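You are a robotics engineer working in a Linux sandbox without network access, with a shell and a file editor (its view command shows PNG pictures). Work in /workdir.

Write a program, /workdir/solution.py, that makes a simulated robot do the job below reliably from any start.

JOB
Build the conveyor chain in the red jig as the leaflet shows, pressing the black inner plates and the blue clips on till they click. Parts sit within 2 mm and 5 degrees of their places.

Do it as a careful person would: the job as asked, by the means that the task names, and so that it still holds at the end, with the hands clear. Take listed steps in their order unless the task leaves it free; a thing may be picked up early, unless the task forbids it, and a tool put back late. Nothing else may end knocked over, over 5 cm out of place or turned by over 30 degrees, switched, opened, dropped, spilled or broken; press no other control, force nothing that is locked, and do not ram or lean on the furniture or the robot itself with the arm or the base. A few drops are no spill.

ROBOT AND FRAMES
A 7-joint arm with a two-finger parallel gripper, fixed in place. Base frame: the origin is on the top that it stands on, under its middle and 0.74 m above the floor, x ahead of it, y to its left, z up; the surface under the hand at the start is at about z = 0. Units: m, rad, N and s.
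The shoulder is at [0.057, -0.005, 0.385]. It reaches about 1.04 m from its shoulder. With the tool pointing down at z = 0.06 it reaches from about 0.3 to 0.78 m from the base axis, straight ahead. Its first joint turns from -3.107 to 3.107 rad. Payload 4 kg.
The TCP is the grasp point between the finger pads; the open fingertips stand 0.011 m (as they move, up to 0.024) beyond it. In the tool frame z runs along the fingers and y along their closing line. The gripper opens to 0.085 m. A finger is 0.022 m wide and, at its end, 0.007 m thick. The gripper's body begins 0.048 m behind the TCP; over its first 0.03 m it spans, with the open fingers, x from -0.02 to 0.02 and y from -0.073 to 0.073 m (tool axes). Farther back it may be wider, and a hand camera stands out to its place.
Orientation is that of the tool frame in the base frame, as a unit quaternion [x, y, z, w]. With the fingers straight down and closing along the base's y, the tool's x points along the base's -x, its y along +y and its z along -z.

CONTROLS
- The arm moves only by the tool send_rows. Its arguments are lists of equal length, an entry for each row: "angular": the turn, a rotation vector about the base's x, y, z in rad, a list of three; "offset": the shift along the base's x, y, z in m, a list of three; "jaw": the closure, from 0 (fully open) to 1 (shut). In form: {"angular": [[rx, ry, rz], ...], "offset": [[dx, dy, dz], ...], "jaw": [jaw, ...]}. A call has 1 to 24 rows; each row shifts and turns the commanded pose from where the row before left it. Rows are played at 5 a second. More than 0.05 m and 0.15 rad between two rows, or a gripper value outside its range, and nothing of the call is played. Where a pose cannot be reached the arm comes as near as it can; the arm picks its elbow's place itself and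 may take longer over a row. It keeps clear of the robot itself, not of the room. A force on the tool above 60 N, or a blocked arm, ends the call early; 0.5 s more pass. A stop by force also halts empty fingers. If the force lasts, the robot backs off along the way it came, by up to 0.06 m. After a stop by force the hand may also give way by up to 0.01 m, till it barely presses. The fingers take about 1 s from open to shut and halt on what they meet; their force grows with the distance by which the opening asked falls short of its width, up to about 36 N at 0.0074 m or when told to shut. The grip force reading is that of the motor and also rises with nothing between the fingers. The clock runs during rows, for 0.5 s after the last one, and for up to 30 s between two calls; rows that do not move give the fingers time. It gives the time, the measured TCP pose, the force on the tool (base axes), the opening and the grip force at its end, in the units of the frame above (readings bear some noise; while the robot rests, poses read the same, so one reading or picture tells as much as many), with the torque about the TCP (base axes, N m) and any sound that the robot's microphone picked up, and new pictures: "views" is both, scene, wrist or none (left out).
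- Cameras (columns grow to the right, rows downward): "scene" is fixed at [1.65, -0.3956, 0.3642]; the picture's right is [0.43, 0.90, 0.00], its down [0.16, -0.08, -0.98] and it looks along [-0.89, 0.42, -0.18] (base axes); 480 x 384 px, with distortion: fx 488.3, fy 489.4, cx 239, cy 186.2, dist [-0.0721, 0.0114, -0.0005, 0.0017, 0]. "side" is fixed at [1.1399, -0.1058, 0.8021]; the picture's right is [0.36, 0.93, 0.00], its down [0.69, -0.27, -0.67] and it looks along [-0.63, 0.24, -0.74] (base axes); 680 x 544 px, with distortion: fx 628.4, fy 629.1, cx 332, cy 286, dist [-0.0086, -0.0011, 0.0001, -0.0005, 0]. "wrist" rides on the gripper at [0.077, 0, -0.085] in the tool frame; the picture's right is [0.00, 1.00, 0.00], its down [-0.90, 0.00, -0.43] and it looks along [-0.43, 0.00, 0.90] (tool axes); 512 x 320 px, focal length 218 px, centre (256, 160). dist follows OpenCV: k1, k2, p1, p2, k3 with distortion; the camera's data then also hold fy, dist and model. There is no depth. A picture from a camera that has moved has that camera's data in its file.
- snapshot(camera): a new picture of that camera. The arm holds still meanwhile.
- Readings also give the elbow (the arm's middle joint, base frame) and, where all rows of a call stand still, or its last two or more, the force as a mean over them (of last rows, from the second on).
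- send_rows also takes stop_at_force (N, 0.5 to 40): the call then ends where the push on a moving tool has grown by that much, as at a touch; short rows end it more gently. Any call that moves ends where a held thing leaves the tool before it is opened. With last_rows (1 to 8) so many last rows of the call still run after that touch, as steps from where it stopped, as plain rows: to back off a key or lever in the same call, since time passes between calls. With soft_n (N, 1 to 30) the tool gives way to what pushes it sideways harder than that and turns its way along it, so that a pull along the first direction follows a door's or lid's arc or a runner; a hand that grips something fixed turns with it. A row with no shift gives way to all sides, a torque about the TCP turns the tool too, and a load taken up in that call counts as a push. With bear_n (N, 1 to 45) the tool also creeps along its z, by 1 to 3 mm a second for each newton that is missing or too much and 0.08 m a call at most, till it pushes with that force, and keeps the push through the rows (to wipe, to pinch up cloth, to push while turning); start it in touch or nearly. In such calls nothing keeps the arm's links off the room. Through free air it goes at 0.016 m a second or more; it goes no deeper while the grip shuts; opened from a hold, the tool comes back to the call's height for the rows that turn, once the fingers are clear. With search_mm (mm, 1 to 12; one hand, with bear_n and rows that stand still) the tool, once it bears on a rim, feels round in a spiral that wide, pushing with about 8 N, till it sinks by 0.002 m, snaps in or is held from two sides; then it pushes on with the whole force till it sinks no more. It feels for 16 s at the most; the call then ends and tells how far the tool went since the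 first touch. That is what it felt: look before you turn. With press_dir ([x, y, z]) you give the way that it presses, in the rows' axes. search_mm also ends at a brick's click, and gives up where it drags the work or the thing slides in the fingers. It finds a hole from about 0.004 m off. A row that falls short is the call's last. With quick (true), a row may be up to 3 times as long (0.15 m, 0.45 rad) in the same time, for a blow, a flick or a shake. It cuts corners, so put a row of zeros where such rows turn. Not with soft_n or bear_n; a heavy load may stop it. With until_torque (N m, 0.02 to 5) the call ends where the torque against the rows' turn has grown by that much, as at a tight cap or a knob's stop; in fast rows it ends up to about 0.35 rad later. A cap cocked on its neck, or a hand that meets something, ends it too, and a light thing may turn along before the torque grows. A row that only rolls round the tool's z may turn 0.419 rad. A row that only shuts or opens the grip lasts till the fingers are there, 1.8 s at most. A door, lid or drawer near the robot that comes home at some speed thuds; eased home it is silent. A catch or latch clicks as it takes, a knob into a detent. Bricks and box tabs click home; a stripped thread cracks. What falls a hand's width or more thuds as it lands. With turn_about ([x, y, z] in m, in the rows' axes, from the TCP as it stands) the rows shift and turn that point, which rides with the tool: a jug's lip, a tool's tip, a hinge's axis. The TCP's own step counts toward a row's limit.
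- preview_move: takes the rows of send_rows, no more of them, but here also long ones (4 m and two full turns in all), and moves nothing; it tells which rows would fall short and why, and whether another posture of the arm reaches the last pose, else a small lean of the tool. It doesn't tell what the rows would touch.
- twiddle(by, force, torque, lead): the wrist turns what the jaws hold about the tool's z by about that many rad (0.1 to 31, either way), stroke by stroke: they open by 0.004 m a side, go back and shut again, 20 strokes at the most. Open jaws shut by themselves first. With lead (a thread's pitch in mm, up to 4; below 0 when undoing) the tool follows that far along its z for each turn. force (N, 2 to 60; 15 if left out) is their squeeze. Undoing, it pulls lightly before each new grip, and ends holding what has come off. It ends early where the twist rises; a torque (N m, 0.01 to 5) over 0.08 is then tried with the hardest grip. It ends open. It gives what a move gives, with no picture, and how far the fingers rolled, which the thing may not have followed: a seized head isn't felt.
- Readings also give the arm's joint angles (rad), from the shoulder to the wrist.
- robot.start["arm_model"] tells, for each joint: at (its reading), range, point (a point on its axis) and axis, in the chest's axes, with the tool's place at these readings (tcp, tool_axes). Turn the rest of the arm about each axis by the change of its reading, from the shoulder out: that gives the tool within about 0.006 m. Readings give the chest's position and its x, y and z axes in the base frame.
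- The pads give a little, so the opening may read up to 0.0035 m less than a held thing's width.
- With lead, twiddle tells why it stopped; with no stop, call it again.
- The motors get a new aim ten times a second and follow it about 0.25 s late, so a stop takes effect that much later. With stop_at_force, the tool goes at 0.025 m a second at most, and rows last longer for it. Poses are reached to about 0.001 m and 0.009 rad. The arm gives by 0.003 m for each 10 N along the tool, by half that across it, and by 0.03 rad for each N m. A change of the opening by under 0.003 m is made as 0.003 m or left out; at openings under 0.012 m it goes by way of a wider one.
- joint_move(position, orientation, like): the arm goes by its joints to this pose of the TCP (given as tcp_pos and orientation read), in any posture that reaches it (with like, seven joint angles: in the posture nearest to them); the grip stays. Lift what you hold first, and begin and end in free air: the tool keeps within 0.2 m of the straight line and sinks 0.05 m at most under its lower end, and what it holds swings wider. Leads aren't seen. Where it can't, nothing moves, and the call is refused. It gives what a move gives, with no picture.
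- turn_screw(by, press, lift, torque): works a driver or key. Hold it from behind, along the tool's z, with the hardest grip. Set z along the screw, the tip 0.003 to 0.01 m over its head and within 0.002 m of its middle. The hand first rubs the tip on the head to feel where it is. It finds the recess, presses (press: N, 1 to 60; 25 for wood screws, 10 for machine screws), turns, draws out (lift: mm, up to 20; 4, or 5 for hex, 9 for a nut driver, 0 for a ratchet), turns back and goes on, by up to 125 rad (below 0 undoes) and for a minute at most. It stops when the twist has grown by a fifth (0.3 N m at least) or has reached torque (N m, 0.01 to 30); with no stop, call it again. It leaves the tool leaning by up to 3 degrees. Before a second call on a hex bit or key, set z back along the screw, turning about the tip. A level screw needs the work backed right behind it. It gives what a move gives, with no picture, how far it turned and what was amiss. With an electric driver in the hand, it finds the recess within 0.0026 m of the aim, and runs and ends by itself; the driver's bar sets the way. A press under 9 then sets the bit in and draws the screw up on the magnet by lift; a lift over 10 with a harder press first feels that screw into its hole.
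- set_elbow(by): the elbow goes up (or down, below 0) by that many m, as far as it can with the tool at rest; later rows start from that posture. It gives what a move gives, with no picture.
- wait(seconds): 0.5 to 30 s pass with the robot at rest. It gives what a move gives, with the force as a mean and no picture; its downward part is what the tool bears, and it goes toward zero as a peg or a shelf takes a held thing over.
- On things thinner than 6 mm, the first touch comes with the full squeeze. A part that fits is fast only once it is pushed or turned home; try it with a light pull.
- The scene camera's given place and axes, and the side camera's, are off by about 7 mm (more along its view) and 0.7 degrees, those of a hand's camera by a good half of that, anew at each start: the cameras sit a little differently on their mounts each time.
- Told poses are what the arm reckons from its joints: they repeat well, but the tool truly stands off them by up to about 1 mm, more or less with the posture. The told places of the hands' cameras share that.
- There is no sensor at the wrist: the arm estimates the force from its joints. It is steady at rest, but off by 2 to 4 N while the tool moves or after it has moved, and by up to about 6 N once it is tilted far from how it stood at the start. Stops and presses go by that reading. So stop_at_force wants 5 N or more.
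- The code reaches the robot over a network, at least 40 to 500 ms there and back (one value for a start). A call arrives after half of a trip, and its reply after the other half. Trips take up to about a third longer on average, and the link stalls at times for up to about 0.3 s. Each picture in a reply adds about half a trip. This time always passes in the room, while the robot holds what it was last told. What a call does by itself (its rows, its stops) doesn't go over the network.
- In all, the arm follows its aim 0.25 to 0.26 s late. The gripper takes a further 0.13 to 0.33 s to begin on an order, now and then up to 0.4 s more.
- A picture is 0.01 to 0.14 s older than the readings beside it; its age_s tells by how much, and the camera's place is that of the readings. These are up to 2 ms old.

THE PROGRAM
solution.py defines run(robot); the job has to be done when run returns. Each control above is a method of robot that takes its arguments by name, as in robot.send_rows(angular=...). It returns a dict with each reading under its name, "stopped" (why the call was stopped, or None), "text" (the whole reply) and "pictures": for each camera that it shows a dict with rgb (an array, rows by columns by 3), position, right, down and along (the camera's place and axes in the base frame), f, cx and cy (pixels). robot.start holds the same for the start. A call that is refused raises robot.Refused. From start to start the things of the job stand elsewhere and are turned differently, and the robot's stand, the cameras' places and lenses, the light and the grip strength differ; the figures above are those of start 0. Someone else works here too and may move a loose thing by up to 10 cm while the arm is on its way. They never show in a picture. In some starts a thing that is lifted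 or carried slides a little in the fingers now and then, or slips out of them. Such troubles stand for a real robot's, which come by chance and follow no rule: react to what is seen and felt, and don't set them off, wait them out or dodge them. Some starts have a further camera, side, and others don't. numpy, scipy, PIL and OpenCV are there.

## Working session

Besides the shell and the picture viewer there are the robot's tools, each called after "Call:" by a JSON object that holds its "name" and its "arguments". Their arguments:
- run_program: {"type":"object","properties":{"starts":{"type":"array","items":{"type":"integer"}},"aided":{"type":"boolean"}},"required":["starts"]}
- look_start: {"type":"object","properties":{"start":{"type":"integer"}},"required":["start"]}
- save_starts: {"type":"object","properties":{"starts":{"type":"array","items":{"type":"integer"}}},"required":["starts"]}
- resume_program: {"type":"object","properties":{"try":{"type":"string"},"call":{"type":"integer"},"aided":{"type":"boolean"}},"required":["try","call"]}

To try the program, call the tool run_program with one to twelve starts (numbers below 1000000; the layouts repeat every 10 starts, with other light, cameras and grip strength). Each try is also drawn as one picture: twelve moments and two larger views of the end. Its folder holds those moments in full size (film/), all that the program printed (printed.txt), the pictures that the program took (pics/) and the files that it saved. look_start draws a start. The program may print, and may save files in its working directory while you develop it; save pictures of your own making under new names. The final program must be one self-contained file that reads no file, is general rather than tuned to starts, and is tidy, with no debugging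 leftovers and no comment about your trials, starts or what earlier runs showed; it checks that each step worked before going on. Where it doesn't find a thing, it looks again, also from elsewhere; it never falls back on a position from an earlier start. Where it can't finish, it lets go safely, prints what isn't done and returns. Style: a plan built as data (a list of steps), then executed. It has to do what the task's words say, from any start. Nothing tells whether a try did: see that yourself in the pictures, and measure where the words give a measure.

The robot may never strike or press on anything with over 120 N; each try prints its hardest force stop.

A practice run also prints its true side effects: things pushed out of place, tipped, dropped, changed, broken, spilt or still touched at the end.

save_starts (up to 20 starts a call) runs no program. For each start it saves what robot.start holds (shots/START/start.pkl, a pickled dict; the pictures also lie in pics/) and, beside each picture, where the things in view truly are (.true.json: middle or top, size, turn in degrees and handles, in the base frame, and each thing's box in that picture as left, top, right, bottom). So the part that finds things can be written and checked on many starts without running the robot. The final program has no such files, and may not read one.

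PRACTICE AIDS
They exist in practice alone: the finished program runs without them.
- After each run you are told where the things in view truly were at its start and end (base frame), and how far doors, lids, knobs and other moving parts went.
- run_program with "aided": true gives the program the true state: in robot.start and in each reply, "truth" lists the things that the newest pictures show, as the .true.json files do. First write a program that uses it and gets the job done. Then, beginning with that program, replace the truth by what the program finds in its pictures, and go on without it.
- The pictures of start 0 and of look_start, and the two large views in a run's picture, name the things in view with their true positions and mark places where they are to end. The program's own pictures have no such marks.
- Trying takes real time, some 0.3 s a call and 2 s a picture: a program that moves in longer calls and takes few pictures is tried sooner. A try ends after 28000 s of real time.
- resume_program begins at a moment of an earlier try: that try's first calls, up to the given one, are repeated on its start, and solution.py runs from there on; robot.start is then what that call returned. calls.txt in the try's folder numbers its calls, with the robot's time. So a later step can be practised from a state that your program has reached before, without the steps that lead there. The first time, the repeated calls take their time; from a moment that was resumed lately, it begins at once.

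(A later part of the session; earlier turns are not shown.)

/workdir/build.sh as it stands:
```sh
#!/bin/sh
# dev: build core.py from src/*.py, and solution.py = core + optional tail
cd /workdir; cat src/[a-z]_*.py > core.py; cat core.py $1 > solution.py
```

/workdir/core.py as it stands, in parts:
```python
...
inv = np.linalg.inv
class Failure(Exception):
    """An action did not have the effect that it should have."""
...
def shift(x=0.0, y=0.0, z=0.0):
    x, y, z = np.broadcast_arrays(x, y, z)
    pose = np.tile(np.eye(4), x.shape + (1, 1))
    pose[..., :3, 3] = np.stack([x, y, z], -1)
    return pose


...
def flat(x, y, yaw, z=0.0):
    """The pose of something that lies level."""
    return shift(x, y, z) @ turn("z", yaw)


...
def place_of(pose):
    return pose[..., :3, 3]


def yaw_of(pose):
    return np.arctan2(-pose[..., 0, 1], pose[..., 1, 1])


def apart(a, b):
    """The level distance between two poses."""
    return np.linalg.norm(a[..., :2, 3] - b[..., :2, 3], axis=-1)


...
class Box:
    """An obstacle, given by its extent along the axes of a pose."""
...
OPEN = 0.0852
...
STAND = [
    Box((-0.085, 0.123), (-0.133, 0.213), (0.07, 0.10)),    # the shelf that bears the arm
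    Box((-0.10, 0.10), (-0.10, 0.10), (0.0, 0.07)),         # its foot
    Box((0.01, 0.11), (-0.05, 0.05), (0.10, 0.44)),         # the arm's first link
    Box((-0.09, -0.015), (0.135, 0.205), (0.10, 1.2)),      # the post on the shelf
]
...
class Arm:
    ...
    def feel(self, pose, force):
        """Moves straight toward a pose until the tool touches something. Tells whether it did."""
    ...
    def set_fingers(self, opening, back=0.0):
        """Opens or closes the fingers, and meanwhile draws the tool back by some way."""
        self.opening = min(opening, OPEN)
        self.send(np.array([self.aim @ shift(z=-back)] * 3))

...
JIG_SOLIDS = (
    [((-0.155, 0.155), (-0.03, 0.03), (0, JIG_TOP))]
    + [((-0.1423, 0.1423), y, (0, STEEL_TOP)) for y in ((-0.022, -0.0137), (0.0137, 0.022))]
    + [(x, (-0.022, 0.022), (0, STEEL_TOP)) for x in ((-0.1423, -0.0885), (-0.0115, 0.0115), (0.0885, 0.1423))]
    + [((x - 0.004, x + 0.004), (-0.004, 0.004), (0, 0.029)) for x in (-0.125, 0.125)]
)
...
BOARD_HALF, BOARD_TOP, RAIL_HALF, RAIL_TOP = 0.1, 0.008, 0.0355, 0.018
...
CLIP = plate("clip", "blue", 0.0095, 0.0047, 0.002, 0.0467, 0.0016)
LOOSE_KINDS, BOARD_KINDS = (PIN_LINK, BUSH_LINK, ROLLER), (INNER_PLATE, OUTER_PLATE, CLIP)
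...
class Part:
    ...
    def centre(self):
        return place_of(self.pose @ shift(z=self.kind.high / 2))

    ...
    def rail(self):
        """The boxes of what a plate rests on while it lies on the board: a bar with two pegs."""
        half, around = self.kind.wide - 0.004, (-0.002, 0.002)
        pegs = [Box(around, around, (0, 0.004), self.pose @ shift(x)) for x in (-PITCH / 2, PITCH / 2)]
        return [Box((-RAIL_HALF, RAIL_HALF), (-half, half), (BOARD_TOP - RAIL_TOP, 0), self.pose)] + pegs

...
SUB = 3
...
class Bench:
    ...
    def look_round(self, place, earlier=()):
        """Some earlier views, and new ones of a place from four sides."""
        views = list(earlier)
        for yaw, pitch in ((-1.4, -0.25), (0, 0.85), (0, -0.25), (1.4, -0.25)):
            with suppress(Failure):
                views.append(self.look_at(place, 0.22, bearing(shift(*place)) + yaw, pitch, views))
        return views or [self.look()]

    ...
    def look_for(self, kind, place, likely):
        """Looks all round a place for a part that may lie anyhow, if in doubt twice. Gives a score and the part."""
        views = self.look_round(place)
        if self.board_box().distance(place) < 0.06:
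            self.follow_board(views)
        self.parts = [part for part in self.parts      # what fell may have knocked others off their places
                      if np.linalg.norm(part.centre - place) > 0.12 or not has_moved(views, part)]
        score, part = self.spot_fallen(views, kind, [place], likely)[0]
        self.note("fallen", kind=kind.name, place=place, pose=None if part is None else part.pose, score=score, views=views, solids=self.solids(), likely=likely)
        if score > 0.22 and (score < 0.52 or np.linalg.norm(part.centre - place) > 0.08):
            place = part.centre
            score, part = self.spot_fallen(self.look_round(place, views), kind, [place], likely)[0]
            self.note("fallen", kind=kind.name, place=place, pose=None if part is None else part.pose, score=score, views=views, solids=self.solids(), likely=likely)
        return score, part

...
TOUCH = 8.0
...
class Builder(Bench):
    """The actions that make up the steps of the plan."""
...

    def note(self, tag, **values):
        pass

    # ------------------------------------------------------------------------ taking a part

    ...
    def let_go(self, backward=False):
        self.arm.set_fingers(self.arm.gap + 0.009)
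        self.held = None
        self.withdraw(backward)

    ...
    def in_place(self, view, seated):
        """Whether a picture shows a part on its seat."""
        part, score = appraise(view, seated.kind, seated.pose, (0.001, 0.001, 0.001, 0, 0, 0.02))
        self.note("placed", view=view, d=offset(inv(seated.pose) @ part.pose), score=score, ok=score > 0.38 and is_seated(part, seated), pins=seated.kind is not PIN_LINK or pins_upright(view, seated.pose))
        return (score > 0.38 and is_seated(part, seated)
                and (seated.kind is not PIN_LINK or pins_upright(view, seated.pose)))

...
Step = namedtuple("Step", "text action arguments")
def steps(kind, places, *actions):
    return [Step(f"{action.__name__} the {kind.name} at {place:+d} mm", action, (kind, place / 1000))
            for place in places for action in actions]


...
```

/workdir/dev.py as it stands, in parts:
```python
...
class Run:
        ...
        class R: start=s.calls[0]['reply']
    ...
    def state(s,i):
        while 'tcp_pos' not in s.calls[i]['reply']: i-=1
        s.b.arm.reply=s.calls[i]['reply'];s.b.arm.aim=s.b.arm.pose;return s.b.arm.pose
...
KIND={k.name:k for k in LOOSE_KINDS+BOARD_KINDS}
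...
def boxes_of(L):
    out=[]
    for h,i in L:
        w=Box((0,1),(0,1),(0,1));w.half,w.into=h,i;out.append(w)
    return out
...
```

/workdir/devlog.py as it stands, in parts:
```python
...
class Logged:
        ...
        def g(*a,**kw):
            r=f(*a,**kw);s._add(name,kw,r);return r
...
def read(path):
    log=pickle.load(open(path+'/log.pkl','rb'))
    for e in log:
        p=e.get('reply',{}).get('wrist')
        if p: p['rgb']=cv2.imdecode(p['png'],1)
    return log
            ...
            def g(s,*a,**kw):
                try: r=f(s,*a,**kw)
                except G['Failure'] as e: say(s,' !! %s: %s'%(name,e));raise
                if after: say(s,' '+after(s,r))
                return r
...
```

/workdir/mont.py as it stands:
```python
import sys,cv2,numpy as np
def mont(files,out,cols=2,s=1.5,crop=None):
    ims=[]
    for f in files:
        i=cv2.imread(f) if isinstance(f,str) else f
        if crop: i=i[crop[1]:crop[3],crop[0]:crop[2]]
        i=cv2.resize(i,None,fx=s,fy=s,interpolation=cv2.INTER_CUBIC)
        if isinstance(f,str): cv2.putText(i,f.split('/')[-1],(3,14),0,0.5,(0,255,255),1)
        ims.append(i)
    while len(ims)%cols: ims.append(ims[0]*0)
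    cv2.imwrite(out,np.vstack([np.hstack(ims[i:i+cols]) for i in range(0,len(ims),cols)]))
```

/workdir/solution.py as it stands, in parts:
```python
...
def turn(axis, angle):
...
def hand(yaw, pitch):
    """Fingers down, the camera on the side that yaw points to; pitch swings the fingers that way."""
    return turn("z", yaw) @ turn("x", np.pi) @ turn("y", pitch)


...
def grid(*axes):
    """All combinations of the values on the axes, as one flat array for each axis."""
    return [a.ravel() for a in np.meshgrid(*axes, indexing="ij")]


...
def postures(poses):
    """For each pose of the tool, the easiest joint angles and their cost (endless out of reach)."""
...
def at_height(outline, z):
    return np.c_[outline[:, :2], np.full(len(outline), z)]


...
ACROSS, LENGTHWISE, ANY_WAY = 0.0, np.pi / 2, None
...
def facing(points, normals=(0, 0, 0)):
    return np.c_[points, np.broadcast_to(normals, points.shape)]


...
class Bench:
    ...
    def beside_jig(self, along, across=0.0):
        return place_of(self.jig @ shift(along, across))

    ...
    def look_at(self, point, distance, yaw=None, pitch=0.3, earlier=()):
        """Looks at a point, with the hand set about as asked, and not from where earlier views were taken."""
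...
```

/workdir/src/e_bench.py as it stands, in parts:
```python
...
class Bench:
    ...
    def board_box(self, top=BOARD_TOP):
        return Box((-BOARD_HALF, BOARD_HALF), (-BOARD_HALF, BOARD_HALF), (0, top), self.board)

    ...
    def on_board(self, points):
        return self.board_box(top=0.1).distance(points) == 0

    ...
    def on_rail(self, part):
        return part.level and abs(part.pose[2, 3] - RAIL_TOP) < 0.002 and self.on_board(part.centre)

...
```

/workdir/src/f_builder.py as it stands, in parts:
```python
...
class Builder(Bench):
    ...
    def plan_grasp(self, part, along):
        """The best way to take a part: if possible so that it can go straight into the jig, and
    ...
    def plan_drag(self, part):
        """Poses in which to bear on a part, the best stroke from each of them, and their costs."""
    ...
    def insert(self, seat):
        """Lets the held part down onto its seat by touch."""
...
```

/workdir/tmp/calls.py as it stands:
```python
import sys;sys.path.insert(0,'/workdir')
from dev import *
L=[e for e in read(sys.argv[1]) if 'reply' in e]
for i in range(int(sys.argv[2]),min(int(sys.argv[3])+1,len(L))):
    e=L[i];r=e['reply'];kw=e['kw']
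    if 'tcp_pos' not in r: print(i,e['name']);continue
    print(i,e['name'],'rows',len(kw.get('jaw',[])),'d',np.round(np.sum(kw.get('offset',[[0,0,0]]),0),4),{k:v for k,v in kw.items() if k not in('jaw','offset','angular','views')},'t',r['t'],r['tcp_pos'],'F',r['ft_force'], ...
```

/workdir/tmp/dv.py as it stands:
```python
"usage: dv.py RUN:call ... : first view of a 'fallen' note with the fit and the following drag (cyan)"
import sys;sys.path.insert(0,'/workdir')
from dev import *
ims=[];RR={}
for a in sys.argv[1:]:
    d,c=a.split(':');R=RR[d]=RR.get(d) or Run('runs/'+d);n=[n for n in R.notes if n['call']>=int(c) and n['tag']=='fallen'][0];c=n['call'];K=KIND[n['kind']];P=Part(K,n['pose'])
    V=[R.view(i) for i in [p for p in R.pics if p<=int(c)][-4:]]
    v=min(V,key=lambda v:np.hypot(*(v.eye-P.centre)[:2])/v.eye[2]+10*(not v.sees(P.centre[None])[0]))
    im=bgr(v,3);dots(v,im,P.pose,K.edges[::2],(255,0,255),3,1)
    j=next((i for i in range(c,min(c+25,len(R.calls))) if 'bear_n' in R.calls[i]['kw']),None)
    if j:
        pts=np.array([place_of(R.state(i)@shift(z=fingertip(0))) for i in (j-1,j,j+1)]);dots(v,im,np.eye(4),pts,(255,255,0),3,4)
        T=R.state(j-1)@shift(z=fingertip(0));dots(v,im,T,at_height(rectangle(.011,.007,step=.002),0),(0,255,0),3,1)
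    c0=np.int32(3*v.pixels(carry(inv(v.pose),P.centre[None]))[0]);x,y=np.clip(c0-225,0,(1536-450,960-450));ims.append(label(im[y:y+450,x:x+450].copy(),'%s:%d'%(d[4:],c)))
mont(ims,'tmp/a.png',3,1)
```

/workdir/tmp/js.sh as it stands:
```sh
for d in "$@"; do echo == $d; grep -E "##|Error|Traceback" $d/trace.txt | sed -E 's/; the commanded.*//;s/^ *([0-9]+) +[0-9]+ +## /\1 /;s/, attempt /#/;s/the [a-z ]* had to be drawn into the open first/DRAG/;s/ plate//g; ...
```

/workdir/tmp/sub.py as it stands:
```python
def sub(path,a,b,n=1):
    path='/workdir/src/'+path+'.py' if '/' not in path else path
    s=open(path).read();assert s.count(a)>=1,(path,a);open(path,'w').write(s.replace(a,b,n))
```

```bash
cd /workdir; python - <<'E'
import sys,re; sys.path.insert(0,'tmp')
from sub import sub
sub('e_bench','''        self.taken = []             # those taken off their rails, as they lay there
''','''        self.rails = []             # the plates as they lay on the board at first
''')
sub('e_bench','''        parts = [part for part in self.parts + self.placed if part is not but]
        return (STAND + self.walls + [self.board_box()] + [Box(*extent, self.jig) for extent in JIG_SOLIDS]
                + [box for part in parts + self.taken if self.on_rail(part) for box in part.rail]
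                + [box for part in parts for box in part.boxes])
''','''        lying = list(filter(self.on_rail, self.parts))
        bare = [rail for rail in self.rails if all(apart(rail.pose, part.pose) > 0.005 for part in lying)]
        return (STAND + self.walls + [self.board_box()] + [Box(*extent, self.jig) for extent in JIG_SOLIDS]
                + [box for part in lying + bare if part is not but for box in part.rail]
                + [box for part in self.parts + self.placed if part is not but for box in part.boxes])
''')
sub('e_bench','''self.parts + self.taken):''','''self.parts + self.rails):''')
sub('e_bench','''    def follow_board(self, views):''','''    def learn_rails(self):
        """Enters the rails under the plates, which stay when these are taken or knocked off."""
        for part in filter(self.on_rail, self.parts):
            if len(self.rails) < RAIL_COUNT and all(apart(rail.pose, part.pose) > 0.03 for rail in self.rails):
                self.rails.append(Part(part.kind, part.pose))

    def follow_board(self, views):''')
sub('d_things','''BOARD_HALF, BOARD_TOP, RAIL_HALF, RAIL_TOP = 0.1, 0.008, 0.0355, 0.018
''','''BOARD_HALF, BOARD_TOP = 0.1, 0.008
RAIL_HALF, RAIL_TOP, RAIL_COUNT = 0.0355, 0.018, 7
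''')
sub('f_builder','''        if self.on_rail(part):
            self.taken.append(part)
''','')
sub('f_builder','''        tool = part.pose @ hold
        self.parts.remove(part)
''','''        tool = part.pose @ hold
        if kind in BOARD_KINDS:
            self.learn_rails()
        self.parts.remove(part)
''')
E
./build.sh tail_juggle.py; grep -n taken src/*; cat > tmp/sd.py <<'E'
"usage: sd.py RUN:call ... : kinematic replay of drags from a 'fallen' note"
import sys;sys.path.insert(0,'/workdir')
from dev import *
RR={}
for a in sys.argv[1:]:
    d,c=a.split(':');R=RR[d]=RR.get(d) or Run('runs/'+d);n=[n for n in R.notes if n['call']>=int(c) and n['tag']=='fallen'][0];K=KIND[n['kind']];P=Part(K,n['pose']);b=R.b;R.state(n['call'])
    S=boxes_of(n['solids'])
    for w in S: m=inv(w.into);w.top=m[2,3]+np.abs(m[2,:3])@w.half
    b.board_home=b.board;b.solids=lambda but=None:S;b.misses=[]
    out=[]
    for k in range(6):
        t=time.time();g=b.plan_grasp(P,.05)
        if k and np.isfinite(g.cost): out.append('grasp %.0f'%g.cost);break
        tools,strokes,cost=b.plan_drag(P);i=cost.argmin();st=place_of(strokes[i])
        out.append('c%.0f p%.1f d%s %.0fs'%(cost[i],np.arccos(-tools[i,2,2]),(inv(P.pose)[:3,:3]@st*1e3).round()[:2].astype(int).tolist(),time.time()-t))
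        P=Part(K,shift(*.8*st)@P.pose)
        if not b.on_board(P.centre): P=Part(K,flat(*P.centre[:2],yaw_of(P.pose)))
    print(a,' | '.join(out))
E
OMP_NUM_THREADS=1 python tmp/sd.py 038_start21:88 038_start21:131 038_start21:162 038_start63:300 038_start63:438 038_start63:648 038_start87:290 038_start87:314 038_start9:300 038_start9:182 038_start66:343
```

```text
src/e_bench.py:98:        """Looks at a point, with the hand set about as asked, and not from where earlier views were taken."""
src/e_bench.py:195:        """Enters the rails under the plates, which stay when these are taken or knocked off."""
038_start21:88 c25 p0.3 d[2, 45] 1s | grasp 28
038_start21:131 c45 p0.3 d[-45, -1] 1s | c32 p0.3 d[-18, -41] 1s | grasp 11
038_start21:162 c56 p0.3 d[45, 1] 1s | c28 p0.3 d[18, 41] 1s | grasp 18
038_start63:300 c14 p0.3 d[44, 7] 1s | c12 p0.3 d[43, 8] 1s | grasp 6
038_start63:438 c14 p0.3 d[45, 5] 1s | c12 p0.3 d[42, 17] 1s | grasp 6
038_start63:648 c17 p0.3 d[-42, 15] 1s | c14 p0.3 d[-42, 15] 1s | c8 p0.0 d[-42, 15] 1s | c6 p0.0 d[-42, 15] 1s | grasp 0
038_start87:290 c9 p0.0 d[45, 6] 1s | grasp 6
038_start87:314 c6 p0.0 d[-45, -2] 1s | grasp 6
038_start9:300 c12 p0.0 d[-45, 3] 1s | grasp 62
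038_start9:182 c3 p0.0 d[38, -25] 1s | grasp 3
038_start66:343 c12 p0.3 d[-4, 40] 1s | grasp 7
```

Call:
{"name": "run_program", "arguments": {"starts": [87,63,9,21,66,75], "aided": true}}

```text
start 87: the program ran to its end; ended at 968 s after 367 calls; force stops 0; side effects: none; picture: runs/039_start87/film.png
truly, at the start (base frame, m): pin link middle [0.759, 0.258, 0.02], turned 46.0 degrees; outer plate middle [0.148, 0.244, 0.02], turned -19.0 degrees; pin link middle [0.847, 0.387, 0.02], turned 58.0 degrees; outer plate middle [0.184, 0.348, 0.02], turned -19.0 degrees; bush link middle [0.628, 0.313, 0.012], turned -176.0 degrees; bush link middle [0.729, 0.067, 0.012], turned -72.0 degrees; bush link middle [0.524, 0.035, 0.012], turned -103.0 degrees; nylon roller middle [0.445, 0.348, 0.008], turned 123.0 degrees; nylon roller middle [0.533, 0.444, 0.008], turned 51.0 degrees; nylon roller middle [0.533, 0.311, 0.008], turned -139.0 degrees; nylon roller middle [0.355, 0.125, 0.008], turned 12.0 degrees; nylon roller middle [0.668, 0.435, 0.008], turned -20.0 degrees; nylon roller middle [0.539, 0.136, 0.008], turned 120.0 degrees; push-on clip middle [0.166, 0.296, 0.019], turned -19.0 degrees; push-on clip middle [0.203, 0.4, 0.019], turned -19.0 degrees; inner plate middle [0.248, 0.209, 0.02], turned -19.0 degrees
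truly, at the end (base frame, m): pin link middle [0.759, 0.258, 0.02], turned 46.0 degrees; outer plate middle [0.148, 0.247, 0.02], turned -20.0 degrees; pin link middle [0.847, 0.387, 0.02], turned 58.0 degrees; outer plate middle [0.62, 0.096, 0.002], turned -90.0 degrees; bush link middle [0.628, 0.313, 0.012], turned -176.0 degrees; bush link middle [0.729, 0.067, 0.012], turned -72.0 degrees; bush link middle [0.524, 0.035, 0.012], turned -103.0 degrees; nylon roller middle [0.445, 0.348, 0.008], turned 123.0 degrees; nylon roller middle [0.533, 0.444, 0.008], turned 51.0 degrees; nylon roller middle [0.533, 0.311, 0.008], turned -139.0 degrees; nylon roller middle [0.355, 0.125, 0.008], turned 12.0 degrees; nylon roller middle [0.668, 0.435, 0.008], turned -20.0 degrees; nylon roller middle [0.539, 0.136, 0.008], turned 120.0 degrees; push-on clip middle [0.42, 0.096, 0.001], turned 90.0 degrees; push-on clip middle [0.207, 0.41, 0.016], turned -20.0 degrees; inner plate middle [0.248, 0.211, 0.02], turned -20.0 degrees
real time 877 s, calls 380

start 63: the program ran to its end; ended at 1080 s after 536 calls; force stops 0; side effects: none; picture: runs/039_start63/film.png
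truly, at the start (base frame, m): pin link middle [0.59, 0.324, 0.02], turned -102.0 degrees; outer plate middle [0.025, 0.25, 0.02], turned -13.0 degrees; pin link middle [0.675, 0.146, 0.02], turned -94.0 degrees; outer plate middle [0.05, 0.357, 0.02], turned -13.0 degrees; bush link middle [0.747, 0.046, 0.012], turned -28.0 degrees; bush link middle [0.413, 0.355, 0.012], turned -149.0 degrees; bush link middle [0.751, 0.137, 0.012], turned 144.0 degrees; nylon roller middle [0.324, 0.304, 0.008], turned -5.0 degrees; nylon roller middle [0.434, 0.289, 0.008], turned -68.0 degrees; nylon roller middle [0.258, 0.039, 0.008], turned -105.0 degrees; nylon roller middle [0.504, 0.304, 0.008], turned -144.0 degrees; nylon roller middle [0.698, 0.264, 0.008], turned -26.0 degrees; nylon roller middle [0.794, 0.255, 0.008], turned -5.0 degrees; push-on clip middle [0.038, 0.303, 0.019], turned -13.0 degrees; push-on clip middle [0.063, 0.41, 0.019], turned -13.0 degrees; inner plate middle [0.128, 0.225, 0.02], turned -13.0 degrees
truly, at the end (base frame, m): pin link middle [0.59, 0.324, 0.02], turned -102.0 degrees; outer plate middle [0.031, 0.249, 0.02], turned -10.0 degrees; pin link middle [0.675, 0.146, 0.02], turned -94.0 degrees; outer plate middle [0.283, 0.376, 0.002], turned 45.0 degrees; bush link middle [0.747, 0.046, 0.012], turned -28.0 degrees; bush link middle [0.413, 0.355, 0.012], turned -149.0 degrees; bush link middle [0.751, 0.137, 0.012], turned 144.0 degrees; nylon roller middle [0.324, 0.304, 0.008], turned -5.0 degrees; nylon roller middle [0.434, 0.289, 0.008], turned -68.0 degrees; nylon roller middle [0.258, 0.039, 0.008], turned -105.0 degrees; nylon roller middle [0.504, 0.304, 0.008], turned -144.0 degrees; nylon roller middle [0.698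, 0.264, 0.008], turned -26.0 degrees; nylon roller middle [0.794, 0.255, 0.008], turned -5.0 degrees; push-on clip middle [0.521, 0.096, 0.001], turned -135.0 degrees; push-on clip middle [0.049, 0.395, 0.009], turned -11.0 degrees; inner plate middle [0.134, 0.23, 0.02], turned -10.0 degrees
real time 975 s, calls 549

start 9: the program ran to its end; ended at 1328 s after 509 calls; force stops 0; side effects: none; picture: runs/039_start9/film.png
truly, at the start (base frame, m): pin link middle [0.8, 0.035, 0.02], turned 112.0 degrees; outer plate middle [0.171, 0.226, 0.02], turned 8.0 degrees; pin link middle [0.713, 0.174, 0.02], turned 40.0 degrees; outer plate middle [0.156, 0.335, 0.02], turned 8.0 degrees; bush link middle [0.481, 0.066, 0.012], turned 164.0 degrees; bush link middle [0.588, 0.364, 0.012], turned -170.0 degrees; bush link middle [0.765, 0.271, 0.012], turned 117.0 degrees; nylon roller middle [0.561, 0.166, 0.008], turned -32.0 degrees; nylon roller middle [0.408, 0.076, 0.008], turned -154.0 degrees; nylon roller middle [0.502, 0.158, 0.008], turned 149.0 degrees; nylon roller middle [0.84, 0.18, 0.008], turned -143.0 degrees; nylon roller middle [0.447, 0.122, 0.008], turned 61.0 degrees; nylon roller middle [0.614, 0.436, 0.008], turned 78.0 degrees; push-on clip middle [0.163, 0.28, 0.019], turned 8.0 degrees; push-on clip middle [0.148, 0.389, 0.019], turned 8.0 degrees; inner plate middle [0.276, 0.24, 0.02], turned 8.0 degrees
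truly, at the end (base frame, m): 
real time 1175 s, calls 531

start 21: the program ran to its end; ended at 1076 s after 370 calls; force stops 1, the hardest at 60 N; side effects: none; picture: runs/039_start21/film.png
truly, at the start (base frame, m): pin link middle [0.127, -0.264, 0.02], turned -176.0 degrees; outer plate middle [0.842, -0.129, 0.02], turned -174.0 degrees; pin link middle [0.417, -0.313, 0.02], turned -168.0 degrees; outer plate middle [0.853, -0.238, 0.02], turned -174.0 degrees; bush link middle [0.2, -0.247, 0.012], turned -82.0 degrees; bush link middle [0.479, -0.077, 0.012], turned 81.0 degrees; bush link middle [0.265, -0.245, 0.012], turned 123.0 degrees; nylon roller middle [0.627, -0.052, 0.008], turned 38.0 degrees; nylon roller middle [0.242, -0.161, 0.008], turned 127.0 degrees; nylon roller middle [0.567, -0.342, 0.008], turned 33.0 degrees; nylon roller middle [0.386, -0.076, 0.008], turned 100.0 degrees; nylon roller middle [0.352, 0.017, 0.008], turned 55.0 degrees; nylon roller middle [0.577, -0.093, 0.008], turned -155.0 degrees; push-on clip middle [0.847, -0.183, 0.019], turned -174.0 degrees; push-on clip middle [0.858, -0.293, 0.019], turned -174.0 degrees; inner plate middle [0.736, -0.139, 0.02], turned -174.0 degrees
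truly, at the end (base frame, m): pin link middle [0.127, -0.264, 0.02], turned -176.0 degrees; outer plate middle [0.699, -0.045, 0.002], turned -135.0 degrees; pin link middle [0.417, -0.313, 0.02], turned -168.0 degrees; outer plate middle [0.854, -0.229, 0.02], turned -178.0 degrees; bush link middle [0.2, -0.247, 0.012], turned -82.0 degrees; bush link middle [0.479, -0.077, 0.012], turned 81.0 degrees; bush link middle [0.265, -0.245, 0.012], turned 123.0 degrees; nylon roller middle [0.627, -0.052, 0.008], turned 38.0 degrees; nylon roller middle [0.242, -0.161, 0.008], turned 127.0 degrees; nylon roller middle [0.567, -0.342, 0.008], turned 33.0 degrees; nylon roller middle [0.386, -0.076, 0.008], turned 100.0 degrees; nylon roller middle [0.352, 0.017, 0.008], turned 55.0 degrees; nylon roller middle [0.577, -0.093, 0.008], turned -155.0 degrees; push-on clip middle [0.622, -0.297, 0.001], turned 137.0 degrees; push-on clip middle [0.501, -0.295, 0.001], turned 88.0 degrees; inner plate middle [0.302, -0.325, 0.002], turned -134.0 degrees
real time 1007 s, calls 387

start 66: the program ran to its end; ended at 917 s after 412 calls; force stops 0; side effects: none; picture: runs/039_start66/film.png
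truly, at the start (base frame, m): pin link middle [0.765, 0.096, 0.02], turned -52.0 degrees; outer plate middle [0.172, 0.202, 0.02], turned 11.0 degrees; pin link middle [0.83, 0.222, 0.02], turned -5.0 degrees; outer plate middle [0.152, 0.31, 0.02], turned 11.0 degrees; bush link middle [0.76, 0.43, 0.012], turned -88.0 degrees; bush link middle [0.503, 0.334, 0.012], turned -170.0 degrees; bush link middle [0.623, 0.061, 0.012], turned 84.0 degrees; nylon roller middle [0.494, 0.068, 0.008], turned -113.0 degrees; nylon roller middle [0.71, 0.178, 0.008], turned 58.0 degrees; nylon roller middle [0.379, 0.337, 0.008], turned -149.0 degrees; nylon roller middle [0.416, 0.08, 0.008], turned -8.0 degrees; nylon roller middle [0.546, 0.268, 0.008], turned 0.0 degrees; nylon roller middle [0.619, 0.373, 0.008], turned 117.0 degrees; push-on clip middle [0.162, 0.256, 0.019], turned 11.0 degrees; push-on clip middle [0.141, 0.364, 0.019], turned 11.0 degrees; inner plate middle [0.277, 0.222, 0.02], turned 11.0 degrees
truly, at the end (base frame, m): pin link middle [0.765, 0.096, 0.02], turned -52.0 degrees; outer plate middle [0.172, 0.202, 0.02], turned 11.0 degrees; pin link middle [0.83, 0.222, 0.02], turned -5.0 degrees; outer plate middle [0.7, 0.046, 0.002], turned -90.0 degrees; bush link middle [0.76, 0.43, 0.012], turned -88.0 degrees; bush link middle [0.503, 0.334, 0.012], turned -170.0 degrees; bush link middle [0.623, 0.061, 0.012], turned 84.0 degrees; nylon roller middle [0.494, 0.068, 0.008], turned -113.0 degrees; nylon roller middle [0.71, 0.178, 0.008], turned 58.0 degrees; nylon roller middle [0.379, 0.337, 0.008], turned -149.0 degrees; nylon roller middle [0.416, 0.08, 0.008], turned -8.0 degrees; nylon roller middle [0.546, 0.268, 0.008], turned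 0.0 degrees; nylon roller middle [0.619, 0.373, 0.008], turned 117.0 degrees; push-on clip middle [0.701, 0.294, 0.001], turned -2.0 degrees; push-on clip middle [0.34, 0.045, 0.001], turned -91.0 degrees; inner plate middle [0.421, 0.27, 0.002], turned 0.0 degrees
real time 881 s, calls 380

start 75: the program ran to its end; ended at 850 s after 299 calls; force stops 0; side effects: none; picture: runs/039_start75/film.png
truly, at the start (base frame, m): pin link middle [0.709, -0.293, 0.02], turned -67.0 degrees; outer plate middle [0.263, 0.111, 0.02], turned -45.0 degrees; pin link middle [0.645, -0.503, 0.02], turned -112.0 degrees; outer plate middle [0.34, 0.189, 0.02], turned -45.0 degrees; bush link middle [0.803, -0.193, 0.012], turned -75.0 degrees; bush link middle [0.393, -0.23, 0.012], turned -116.0 degrees; bush link middle [0.62, -0.342, 0.012], turned -90.0 degrees; nylon roller middle [0.455, 0.307, 0.008], turned -85.0 degrees; nylon roller middle [0.625, -0.158, 0.008], turned -62.0 degrees; nylon roller middle [0.447, 0.031, 0.008], turned -104.0 degrees; nylon roller middle [0.332, -0.196, 0.008], turned 44.0 degrees; nylon roller middle [0.505, -0.017, 0.008], turned -82.0 degrees; nylon roller middle [0.522, -0.093, 0.008], turned -111.0 degrees; push-on clip middle [0.301, 0.15, 0.019], turned -45.0 degrees; push-on clip middle [0.379, 0.228, 0.019], turned -45.0 degrees; inner plate middle [0.338, 0.036, 0.02], turned -45.0 degrees
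truly, at the end (base frame, m): pin link middle [0.709, -0.293, 0.02], turned -67.0 degrees; outer plate middle [0.265, 0.113, 0.02], turned -46.0 degrees; pin link middle [0.645, -0.503, 0.02], turned -112.0 degrees; outer plate middle [0.584, -0.053, 0.002], turned -88.0 degrees; bush link middle [0.803, -0.193, 0.012], turned -75.0 degrees; bush link middle [0.393, -0.23, 0.012], turned -116.0 degrees; bush link middle [0.62, -0.342, 0.012], turned -90.0 degrees; nylon roller middle [0.455, 0.307, 0.008], turned -85.0 degrees; nylon roller middle [0.625, -0.158, 0.008], turned -62.0 degrees; nylon roller middle [0.447, 0.031, 0.008], turned -104.0 degrees; nylon roller middle [0.332, -0.196, 0.008], turned 44.0 degrees; nylon roller middle [0.505, -0.017, 0.008], turned -82.0 degrees; nylon roller middle [0.522, -0.093, 0.008], turned -111.0 degrees; push-on clip middle [0.528, -0.392, 0.001], turned -137.0 degrees; push-on clip middle [0.373, 0.216, 0.009], turned -47.0 degrees; inner plate middle [0.339, 0.037, 0.02], turned -46.0 degrees
real time 810 s, calls 311
```

```bash
cd /workdir; sh tmp/js.sh runs/039_*
```

```text
== runs/039_start21
59 clip 1#1: DRAG | 89 clip 1#2: DRAG | 158 clip 2#1: DRAG | 216 outer 1#1: DRAG | 248 outer 2#1: DRAG | 262 outer 2#2: DRAG | 352 inner 2#1: DRAG | 
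== runs/039_start63
75 inner 1#1: DRAG | 134 inner 2#1: met something | 232 clip 1#1: DRAG | 394 outer 1#1: DRAG | 
== runs/039_start66
143 clip 2#1: DRAG | 173 clip 2#2: DRAG | 271 inner 2#1: DRAG | 
== runs/039_start75
143 clip 2#1: DRAG | 163 clip 2#2: DRAG | 277 outer 2#1: met something | 
== runs/039_start87
178 outer 1#1: the held thing left the tool | 340 drop#1: the held thing left the tool | 
== runs/039_start9
61 clip 1#1: DRAG | 83 clip 1#2: DRAG | 106 clip 1#3: DRAG | 130 clip 1#4: DRAG | 227 outer 1#1: did not close | 253 outer 1#2: did not close | 283 outer 1#3: DRAG | 298 outer 1#4: DRAG | 415 inner 1#1: DRAG | 482 inner 2#1: DRAG | 
```

```bash
cd /workdir; for s in 87 63 75; do echo == $s; grep -vE "inhand" runs/039_start$s/trace.txt | grep -E "clip|grasp at|DRAG" | grep -B1 -A1 -E "kind=clip" | cut -c1-150 | head -30; done; python - <<'E'
import sys;sys.path.insert(0,'/workdir')
from dev import *
R=Run('runs/039_start21')
for i,e in enumerate(R.calls):
    if '60' in str(e['reply'].get('stopped')): print(i,e['name'],{k:v for k,v in e['kw'].items() if k not in('angular','offset','jaw')},e['reply']['stopped'],e['reply']['ft_force'])
E
```

```text
== 87
 40    96 get clip 1
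 58   131    fallen kind=clip place=[-296.7, 166.7, -0.1] score=0.44 at=[-296.5, 170.4, 16.5] tilt=61.61 true=1.1mm,62
 76   176    fallen kind=clip place=[-296.2, 171.3, 17.0] score=0.40 at=[-296.4, 170.4, 16.6] tilt=61.23 true=1.0mm,62
 87   203  grasp at [0.166, 0.296, 0.018] cost 1.0 grip 0 pitch 0.0 direct 1 q=[1.2, 0.7, -0.1, 2.3, 0.3, 0.2, 1.2] ideal=[1.2, 0.7, 0.0, 2.3, 0.0, 0.
 97   225 get clip 2
110   258    fallen kind=clip place=[-266.7, 78.3, -0.1] score=0.83 at=[-225.6, 122.8, 7.9] tilt=0.00 true=0.9mm,0
121   288  grasp at [0.274, 0.358, 0.008] cost 28.2 grip 0 pitch 0.7 direct 1 q=[1.4, 1.0, -0.3, 1.7, -2.2, -1.1, 0.3] ideal=[1.3, 1.1, -0.5, 1.7, -2.
== 63
192   403 get clip 1
222   452    fallen kind=clip place=[-298.1, 152.8, 0.2] score=0.82 at=[-302.9, 149.0, 8.2] tilt=0.00 true=1.1mm,0
232   483  DRAG 
--
232   483  ## get clip 1, attempt 1: the clip had to be drawn into the open first
255   522    fallen kind=clip place=[-333.6, 155.8, 9.2] score=0.78 at=[-355.1, 65.9, 18.2] tilt=0.00 true=0.9mm,0
286   581    fallen kind=clip place=[-355.1, 65.9, 19.2] score=0.80 at=[-355.0, 65.6, 18.0] tilt=0.00 true=0.7mm,0
289   593  grasp at [0.047, 0.3, 0.018] cost 1.7 grip 0 pitch -0.1 direct 1 q=[1.5, 0.7, -0.3, 2.3, 0.9, 0.3, 0.3] ideal=[1.5, 0.7, -0.3, 2.3, 0.9, 0.
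299   611 get clip 2
326   658    fallen kind=clip place=[-290.5, 217.1, 0.2] score=0.61 at=[-330.3, 171.8, 18.4] tilt=0.00 true=0.5mm,0
331   673  grasp at [0.071, 0.407, 0.018] cost 0.3 grip 0 pitch 0.0 direct 1 q=[1.3, 0.8, -0.4, 2.0, 0.6, 0.5, 0.8] ideal=[1.3, 0.8, -0.3, 2.0, 0.5, 0
== 75
 98   252 get clip 1
106   274    fallen kind=clip place=[-372.5, 239.2, -0.1] score=0.35 at=[-340.4, 186.4, 16.1] tilt=40.93 true=1.1mm,40
117   313    fallen kind=clip place=[-340.4, 185.7, 16.8] score=0.39 at=[-340.5, 186.6, 16.6] tilt=39.50 true=1.4mm,40
119   326  grasp at [0.302, 0.15, 0.018] cost 2.5 grip 0 pitch 0.1 direct 1 q=[0.1, 0.7, -0.5, 2.4, 1.0, 0.3, 1.0] ideal=[0.2, 0.7, -0.3, 2.4, 0.6, 0.
128   345 get clip 2
137   373    fallen kind=clip place=[-368.4, 205.3, -0.1] score=0.61 at=[-341.0, 174.8, 12.9] tilt=28.24 true=10.6mm,35
143   402  DRAG 
--
143   402  ## get clip 2, attempt 1: the clip had to be drawn into the open first
155   430    fallen kind=clip place=[-371.8, 167.5, 13.8] score=0.85 at=[-368.0, 168.1, 7.9] tilt=0.00 true=1.1mm,0
163   459  DRAG 
--
163   459  ## get clip 2, attempt 2: the clip had to be drawn into the open first
174   487    fallen kind=clip place=[-398.8, 161.3, 8.9] score=0.84 at=[-390.5, 164.1, 8.4] tilt=13.49 true=1.3mm,13
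175   495  grasp at [0.324, 0.241, 0.008] cost 51.8 grip 0 pitch -0.5 direct 0 q=[1.4, 1.0, -0.1, 2.0, 0.9, 0.9, 0.1] ideal=[1.5, 1.0, -0.0, 2.0, 0.9,
351 send_rows {'bear_n': 8.0, 'press_dir': [0, 0, -1]} stopped in row 21: the force on the tool passed its limit at 60 N (the readings are from after the stop); the commanded pose is now the measured one [1.4, -0.9, 1.1]
```

```bash
cd /workdir; grep -E "^3(3|4|5|6)[0-9] " runs/039_start21/trace.txt | cut -c1-170; python tmp/calls.py runs/039_start21 348 353 | cut -c1-260; python tmp/dv.py 039_start21:335 039_start21:355 039_start9:210 039_start9:240 039_start63:120 039_start75:265
```

```text
331   956 drop
335   964 get inner plate 2
347   991    fallen kind=inner plate place=[138.9, 32.4, 0.1] score=0.71 at=[192.4, 57.6, 11.2] tilt=27.15 true=1.6mm,28
352  1018  DRAG 
352  1018  !! approach: the inner plate had to be drawn into the open first
352  1018  ## get inner plate 2, attempt 1: the inner plate had to be drawn into the open first
360  1038    fallen kind=inner plate place=[162.7, 69.2, 12.9] score=0.76 at=[163.3, 66.2, 0.1] tilt=0.00 true=0.9mm,0
361  1051  grasp at [0.664, -0.119, 0.0] cost 3.6 grip 0 pitch 0.4 direct 1 q=[0.0, 0.9, 0.2, 1.8, 0.3, 0.1, -0.7] ideal=[0.1, 0.9, 0.3, 1.8, -0.3, 0.1, -0.2]
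348 send_rows rows 18 d [ 0.051 -0.025 -0.01 ] {} t 1002.7 [0.6926, -0.1278, 0.1043] F [-0.8, -0.4, 1.3] gap 0.0852 0.0 q    
349 send_rows rows 3 d [0. 0. 0.] {} t 1005.1 [0.6928, -0.1277, 0.1052] F [-0.8, -0.2, 1.0] gap 0.0 27.0 q    
350 send_rows rows 23 d [-0.    -0.    -0.074] {'stop_at_force': 8.0} t 1010.3 [0.693, -0.1278, 0.0436] F [0.1, -1.5, 2.1] gap 0.0 27.8 q  stopped in row 22: the force on the tool changed by as much as was asked; the commanded pose now lies on the row's line, 
351 send_rows rows 21 d [-0.042  0.017  0.   ] {'bear_n': 8.0, 'press_dir': [0, 0, -1]} t 1015.4 [0.6521, -0.1121, 0.0281] F [1.4, -0.9, 1.1] gap 0.0 27.6 q  stopped in row 21: the force on the tool passed its limit at 60 N (the readings are from after the sto
352 send_rows rows 8 d [0.    0.    0.065] {} t 1017.6 [0.6524, -0.1114, 0.0925] F [0.6, -0.5, -0.3] gap 0.0 27.3 q    
353 send_rows rows 18 d [ 0.011 -0.018  0.044] {} t 1023.1 [0.6633, -0.1305, 0.1375] F [0.4, -2.2, -0.7] gap 0.0848 0.0 q    
```

View /workdir/tmp/a.png

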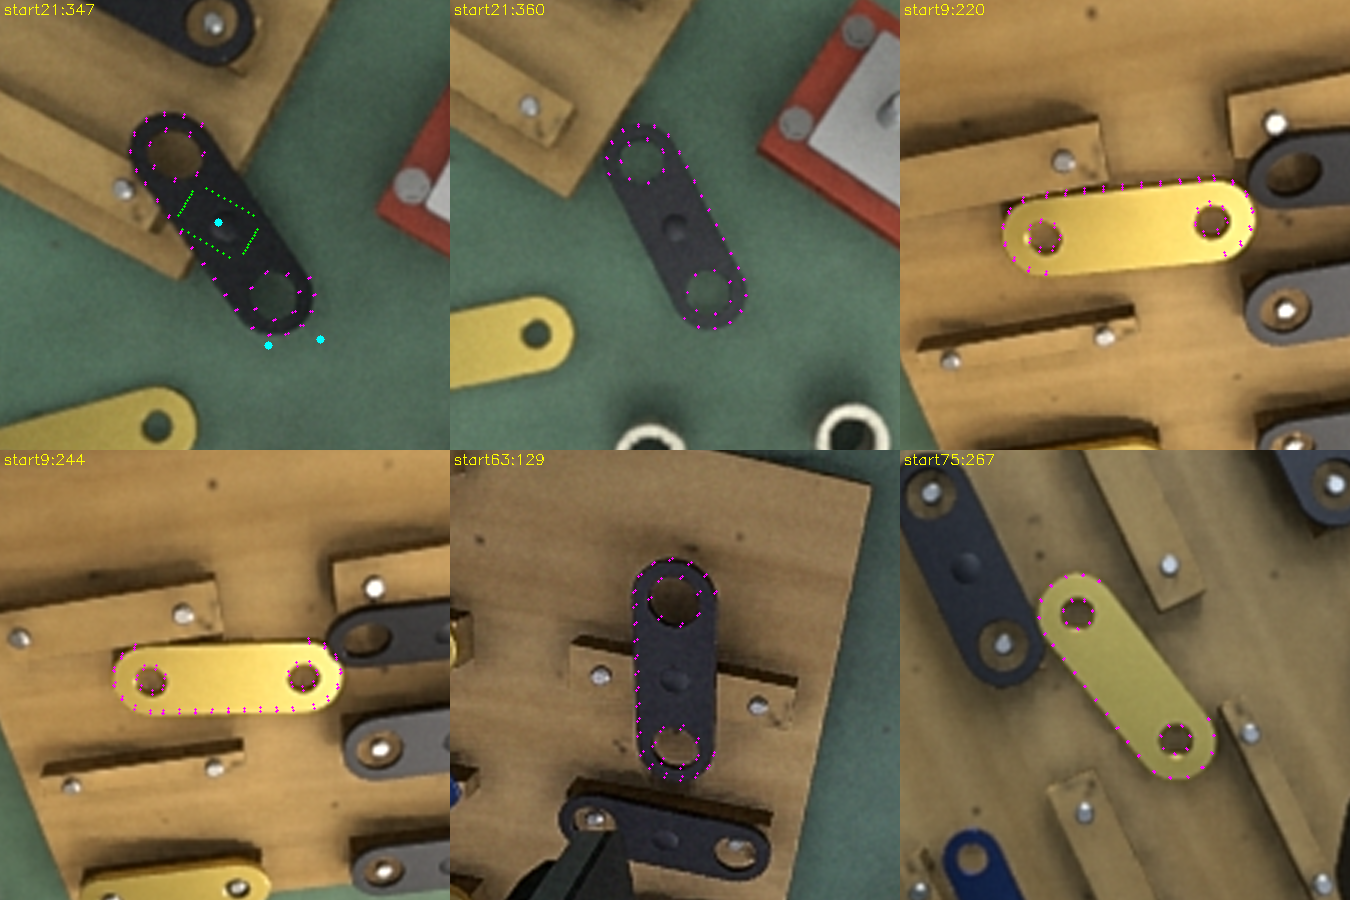

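```bash
cd /workdir; cp -r src tmp/src_ctx11a; python - <<'E'
import sys,re; sys.path.insert(0,'tmp')
from sub import sub
sub('d_things','JIG_OUTLINE[::SUB]','JIG_OUTLINE[::3]')
sub('d_things','POCKET_EDGES][::SUB]','POCKET_EDGES][::3]')
sub('d_things','SUB = 3\n','')
sub('f_builder','''    def recover(self, keep_hold):''','''    def inspect(self):
        """Checks in new pictures that the clips, which hold all else down, sit in their places."""
        self.arm.set_fingers(OPEN)
        views = self.look_round(place_of(self.jig))
        for part in self.placed:
            if part.kind is CLIP and not any(self.in_place(view, part) for view in views):
                raise Failure("a clip is not seen in its place")

    # ------------------------------------------------------------------------ after a failure

    def recover(self, keep_hold):''')
sub('f_builder','''        if self.held is None:
            arm.opening = OPEN

''','''        if self.held is None:
            arm.opening = OPEN

    def give_up(self):
        """Sets down what the hand holds: beside the jig, or failing that on whatever is below."""
        with suppress(Failure):
            self.recover(keep_hold=False)
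        if self.held is not None:
            self.arm.feel(shift(z=-self.arm.aim[2, 3]) @ self.arm.aim, TOUCH)
            self.let_go()

''')
sub('f_builder','''    *steps(CLIP, (-50, 50), Builder.fit, Builder.press),
''','''    *steps(CLIP, (-50, 50), Builder.fit, Builder.press),
    Step("inspect the chain", Builder.inspect, ()),
''')
sub('f_builder','''                builder.recover(keep_hold=False)
            break''','''                builder.give_up()
            break''')
E
cat > final.sh <<'E'
#!/bin/sh
# builds the final solution.py: src without the dev notes
cd /workdir; cat src/[a-z]_*.py > core.py
python - <<'P'
import re
s=open('core.py').read()
s=s.replace('''    def note(self, tag, **values):
        pass

''','')
s=''.join(l for l in s.splitlines(True) if 'self.note(' not in l)
open('solution.py','w').write(s)
P
python -c "import solution"
E
chmod +x final.sh; ./final.sh; awk 'length>120{print FILENAME": "FNR": "length}' solution.py; awk 'length>120' solution.py; wc solution.py; grep -n "note" solution.py
```

```text
solution.py: 760: 125
solution.py: 1151: 121
solution.py: 1421: 122
solution.py: 1548: 121
solution.py: 1553: 121
            ("grey", np.concatenate([facing(at_height(side, z), at_height(side[:, 2:], 0)) for z in (0.001, high - 0.001)]))]
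        views = [self.look_at(self.beside_jig(along), 0.2, yaw_of(self.jig) + yaw, pitch) for along, yaw, pitch in sides]
        yaws, pitches, x, y = grid(np.arange(12) * np.pi / 6, np.linspace(-0.6, 0.6, 5), (-0.3, 0, 0.3), (-0.45, 0, 0.45))
        places = self.jig @ flat(along, across, yaw) @ turn("z", -yaw_of(stance)) @ shift(*-middle[:2], -lowest) @ stance
        regrasp = postures(self.jig @ flat(along, across, yaw) @ hand(LENGTHWISE * np.array([[1], [-1]]), 0.0))[1].min(0)
 1777 11060 88980 solution.py
1707:        """Gets the hand back into free air after a failure, and notes where a part was lost."""
```

```bash
cd /workdir; python - <<'E'
import sys,re; sys.path.insert(0,'tmp')
from sub import sub
sub('d_things','''    skin = [("white", np.concatenate([facing(at_height(ring, z), normal) for z, normal in ends])),
            ("dim", np.concatenate([facing(at_height(bore, z), normal) for z, normal in ends])),
            ("grey", np.concatenate([facing(at_height(side, z), at_height(side[:, 2:], 0)) for z in (0.001, high - 0.001)]))]
''','''    outward = at_height(side[:, 2:], 0)
    skin = [("white", np.concatenate([facing(at_height(ring, z), normal) for z, normal in ends])),
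            ("dim", np.concatenate([facing(at_height(bore, z), normal) for z, normal in ends])),
            ("grey", np.concatenate([facing(at_height(side, z), outward) for z in (0.001, high - 0.001)]))]
''')
sub('e_bench','''        views = [self.look_at(self.beside_jig(along), 0.2, yaw_of(self.jig) + yaw, pitch) for along, yaw, pitch in sides]
''','''        views = [self.look_at(self.beside_jig(along), 0.2, yaw_of(self.jig) + yaw, pitch)
                 for along, yaw, pitch in sides]
''')
sub('f_builder','''        yaws, pitches, x, y = grid(np.arange(12) * np.pi / 6, np.linspace(-0.6, 0.6, 5), (-0.3, 0, 0.3), (-0.45, 0, 0.45))
''','''        yaws, pitches, x, y = grid(np.arange(12) * np.pi / 6, (-0.6, -0.3, 0, 0.3, 0.6),
                                   (-0.3, 0, 0.3), (-0.45, 0, 0.45))
''')
sub('f_builder','np.sign(pitches.round(2))      #','np.sign(pitches)       #')
sub('f_builder','''        places = self.jig @ flat(along, across, yaw) @ turn("z", -yaw_of(stance)) @ shift(*-middle[:2], -lowest) @ stance
''','''        sites = self.jig @ flat(along, across, yaw)
        places = sites @ turn("z", -yaw_of(stance)) @ shift(*-middle[:2], -lowest) @ stance
''')
sub('f_builder','''postures(self.jig @ flat(along, across, yaw) @ hand(LENGTHWISE''','''postures(sites @ hand(LENGTHWISE''')
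E
./final.sh; awk 'length>120' solution.py; cat > tmp/lint.py <<'E'
import ast,collections,builtins
src=open('/workdir/solution.py').read();t=ast.parse(src)
loads=collections.Counter()
for n in ast.walk(t):
    if isinstance(n,ast.Name) and isinstance(n.ctx,ast.Load): loads[n.id]+=1
    if isinstance(n,ast.Attribute) and isinstance(n.ctx,ast.Load): loads['.'+n.attr]+=1
top=set()
for n in t.body:
    if isinstance(n,(ast.FunctionDef,ast.ClassDef)): top.add(n.name)
    if isinstance(n,ast.Assign): top|={x.id for tg in n.targets for x in ast.walk(tg) if isinstance(x,ast.Name)}
    if isinstance(n,(ast.Import,ast.ImportFrom)): top|={(a.asname or a.name) for a in n.names}
print('unused top',[x for x in top if not loads[x]])
for c in t.body:
    if isinstance(c,ast.ClassDef):
        for f in c.body:
            if isinstance(f,ast.FunctionDef) and not f.name.startswith('__') and not loads['.'+f.name]: print('unused method',c.name,f.name)
print('unused attrs',{n.attr for n in ast.walk(t) if isinstance(n,ast.Attribute) and isinstance(n.ctx,ast.Store) and not loads['.'+n.attr]})
def funcs(b):
    for n in b:
        if isinstance(n,ast.FunctionDef): yield n
        if isinstance(n,ast.ClassDef): yield from funcs(n.body)
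for f in funcs(t.body):
    st={n.id for n in ast.walk(f) if isinstance(n,ast.Name) and isinstance(n.ctx,ast.Store)}|{a.arg for a in ast.walk(f) if isinstance(a,ast.arg)}|{n.name for n in ast.walk(f) if isinstance(n,(ast.FunctionDef,ast.ExceptHandler)) and n is not f and n.name}
    ld={n.id for n in ast.walk(f) if isinstance(n,ast.Name) and isinstance(n.ctx,ast.Load)}
    if st-ld-{'_','self'}: print('unused local',f.name,st-ld-{'_','self'})
    if ld-st-top-set(dir(builtins)): print('UNDEFINED',f.name,ld-st-top-set(dir(builtins)))
    if st&top: print('shadow',f.name,st&top)
E
python tmp/lint.py; grep -o 'colours\["[a-z]*"\]\|("[a-z]*",' solution.py | sort | uniq -c
```

```text
unused top ['run']
unused attrs set()
shadow likeness {'facing'}
shadow climb {'steps'}
shadow edge_offsets {'steps'}
shadow fit_model {'on_edge'}
shadow look_at {'distance'}
      1 ("clip",
      2 ("dim",
      2 ("grey",
      5 ("other",
      3 ("red",
      1 ("roller",
      5 ("table",
      2 ("white",
      1 ("wood",
      8 ("x",
      8 ("y",
     23 ("z",
      1 colours["grey"]
      1 colours["white"]
```

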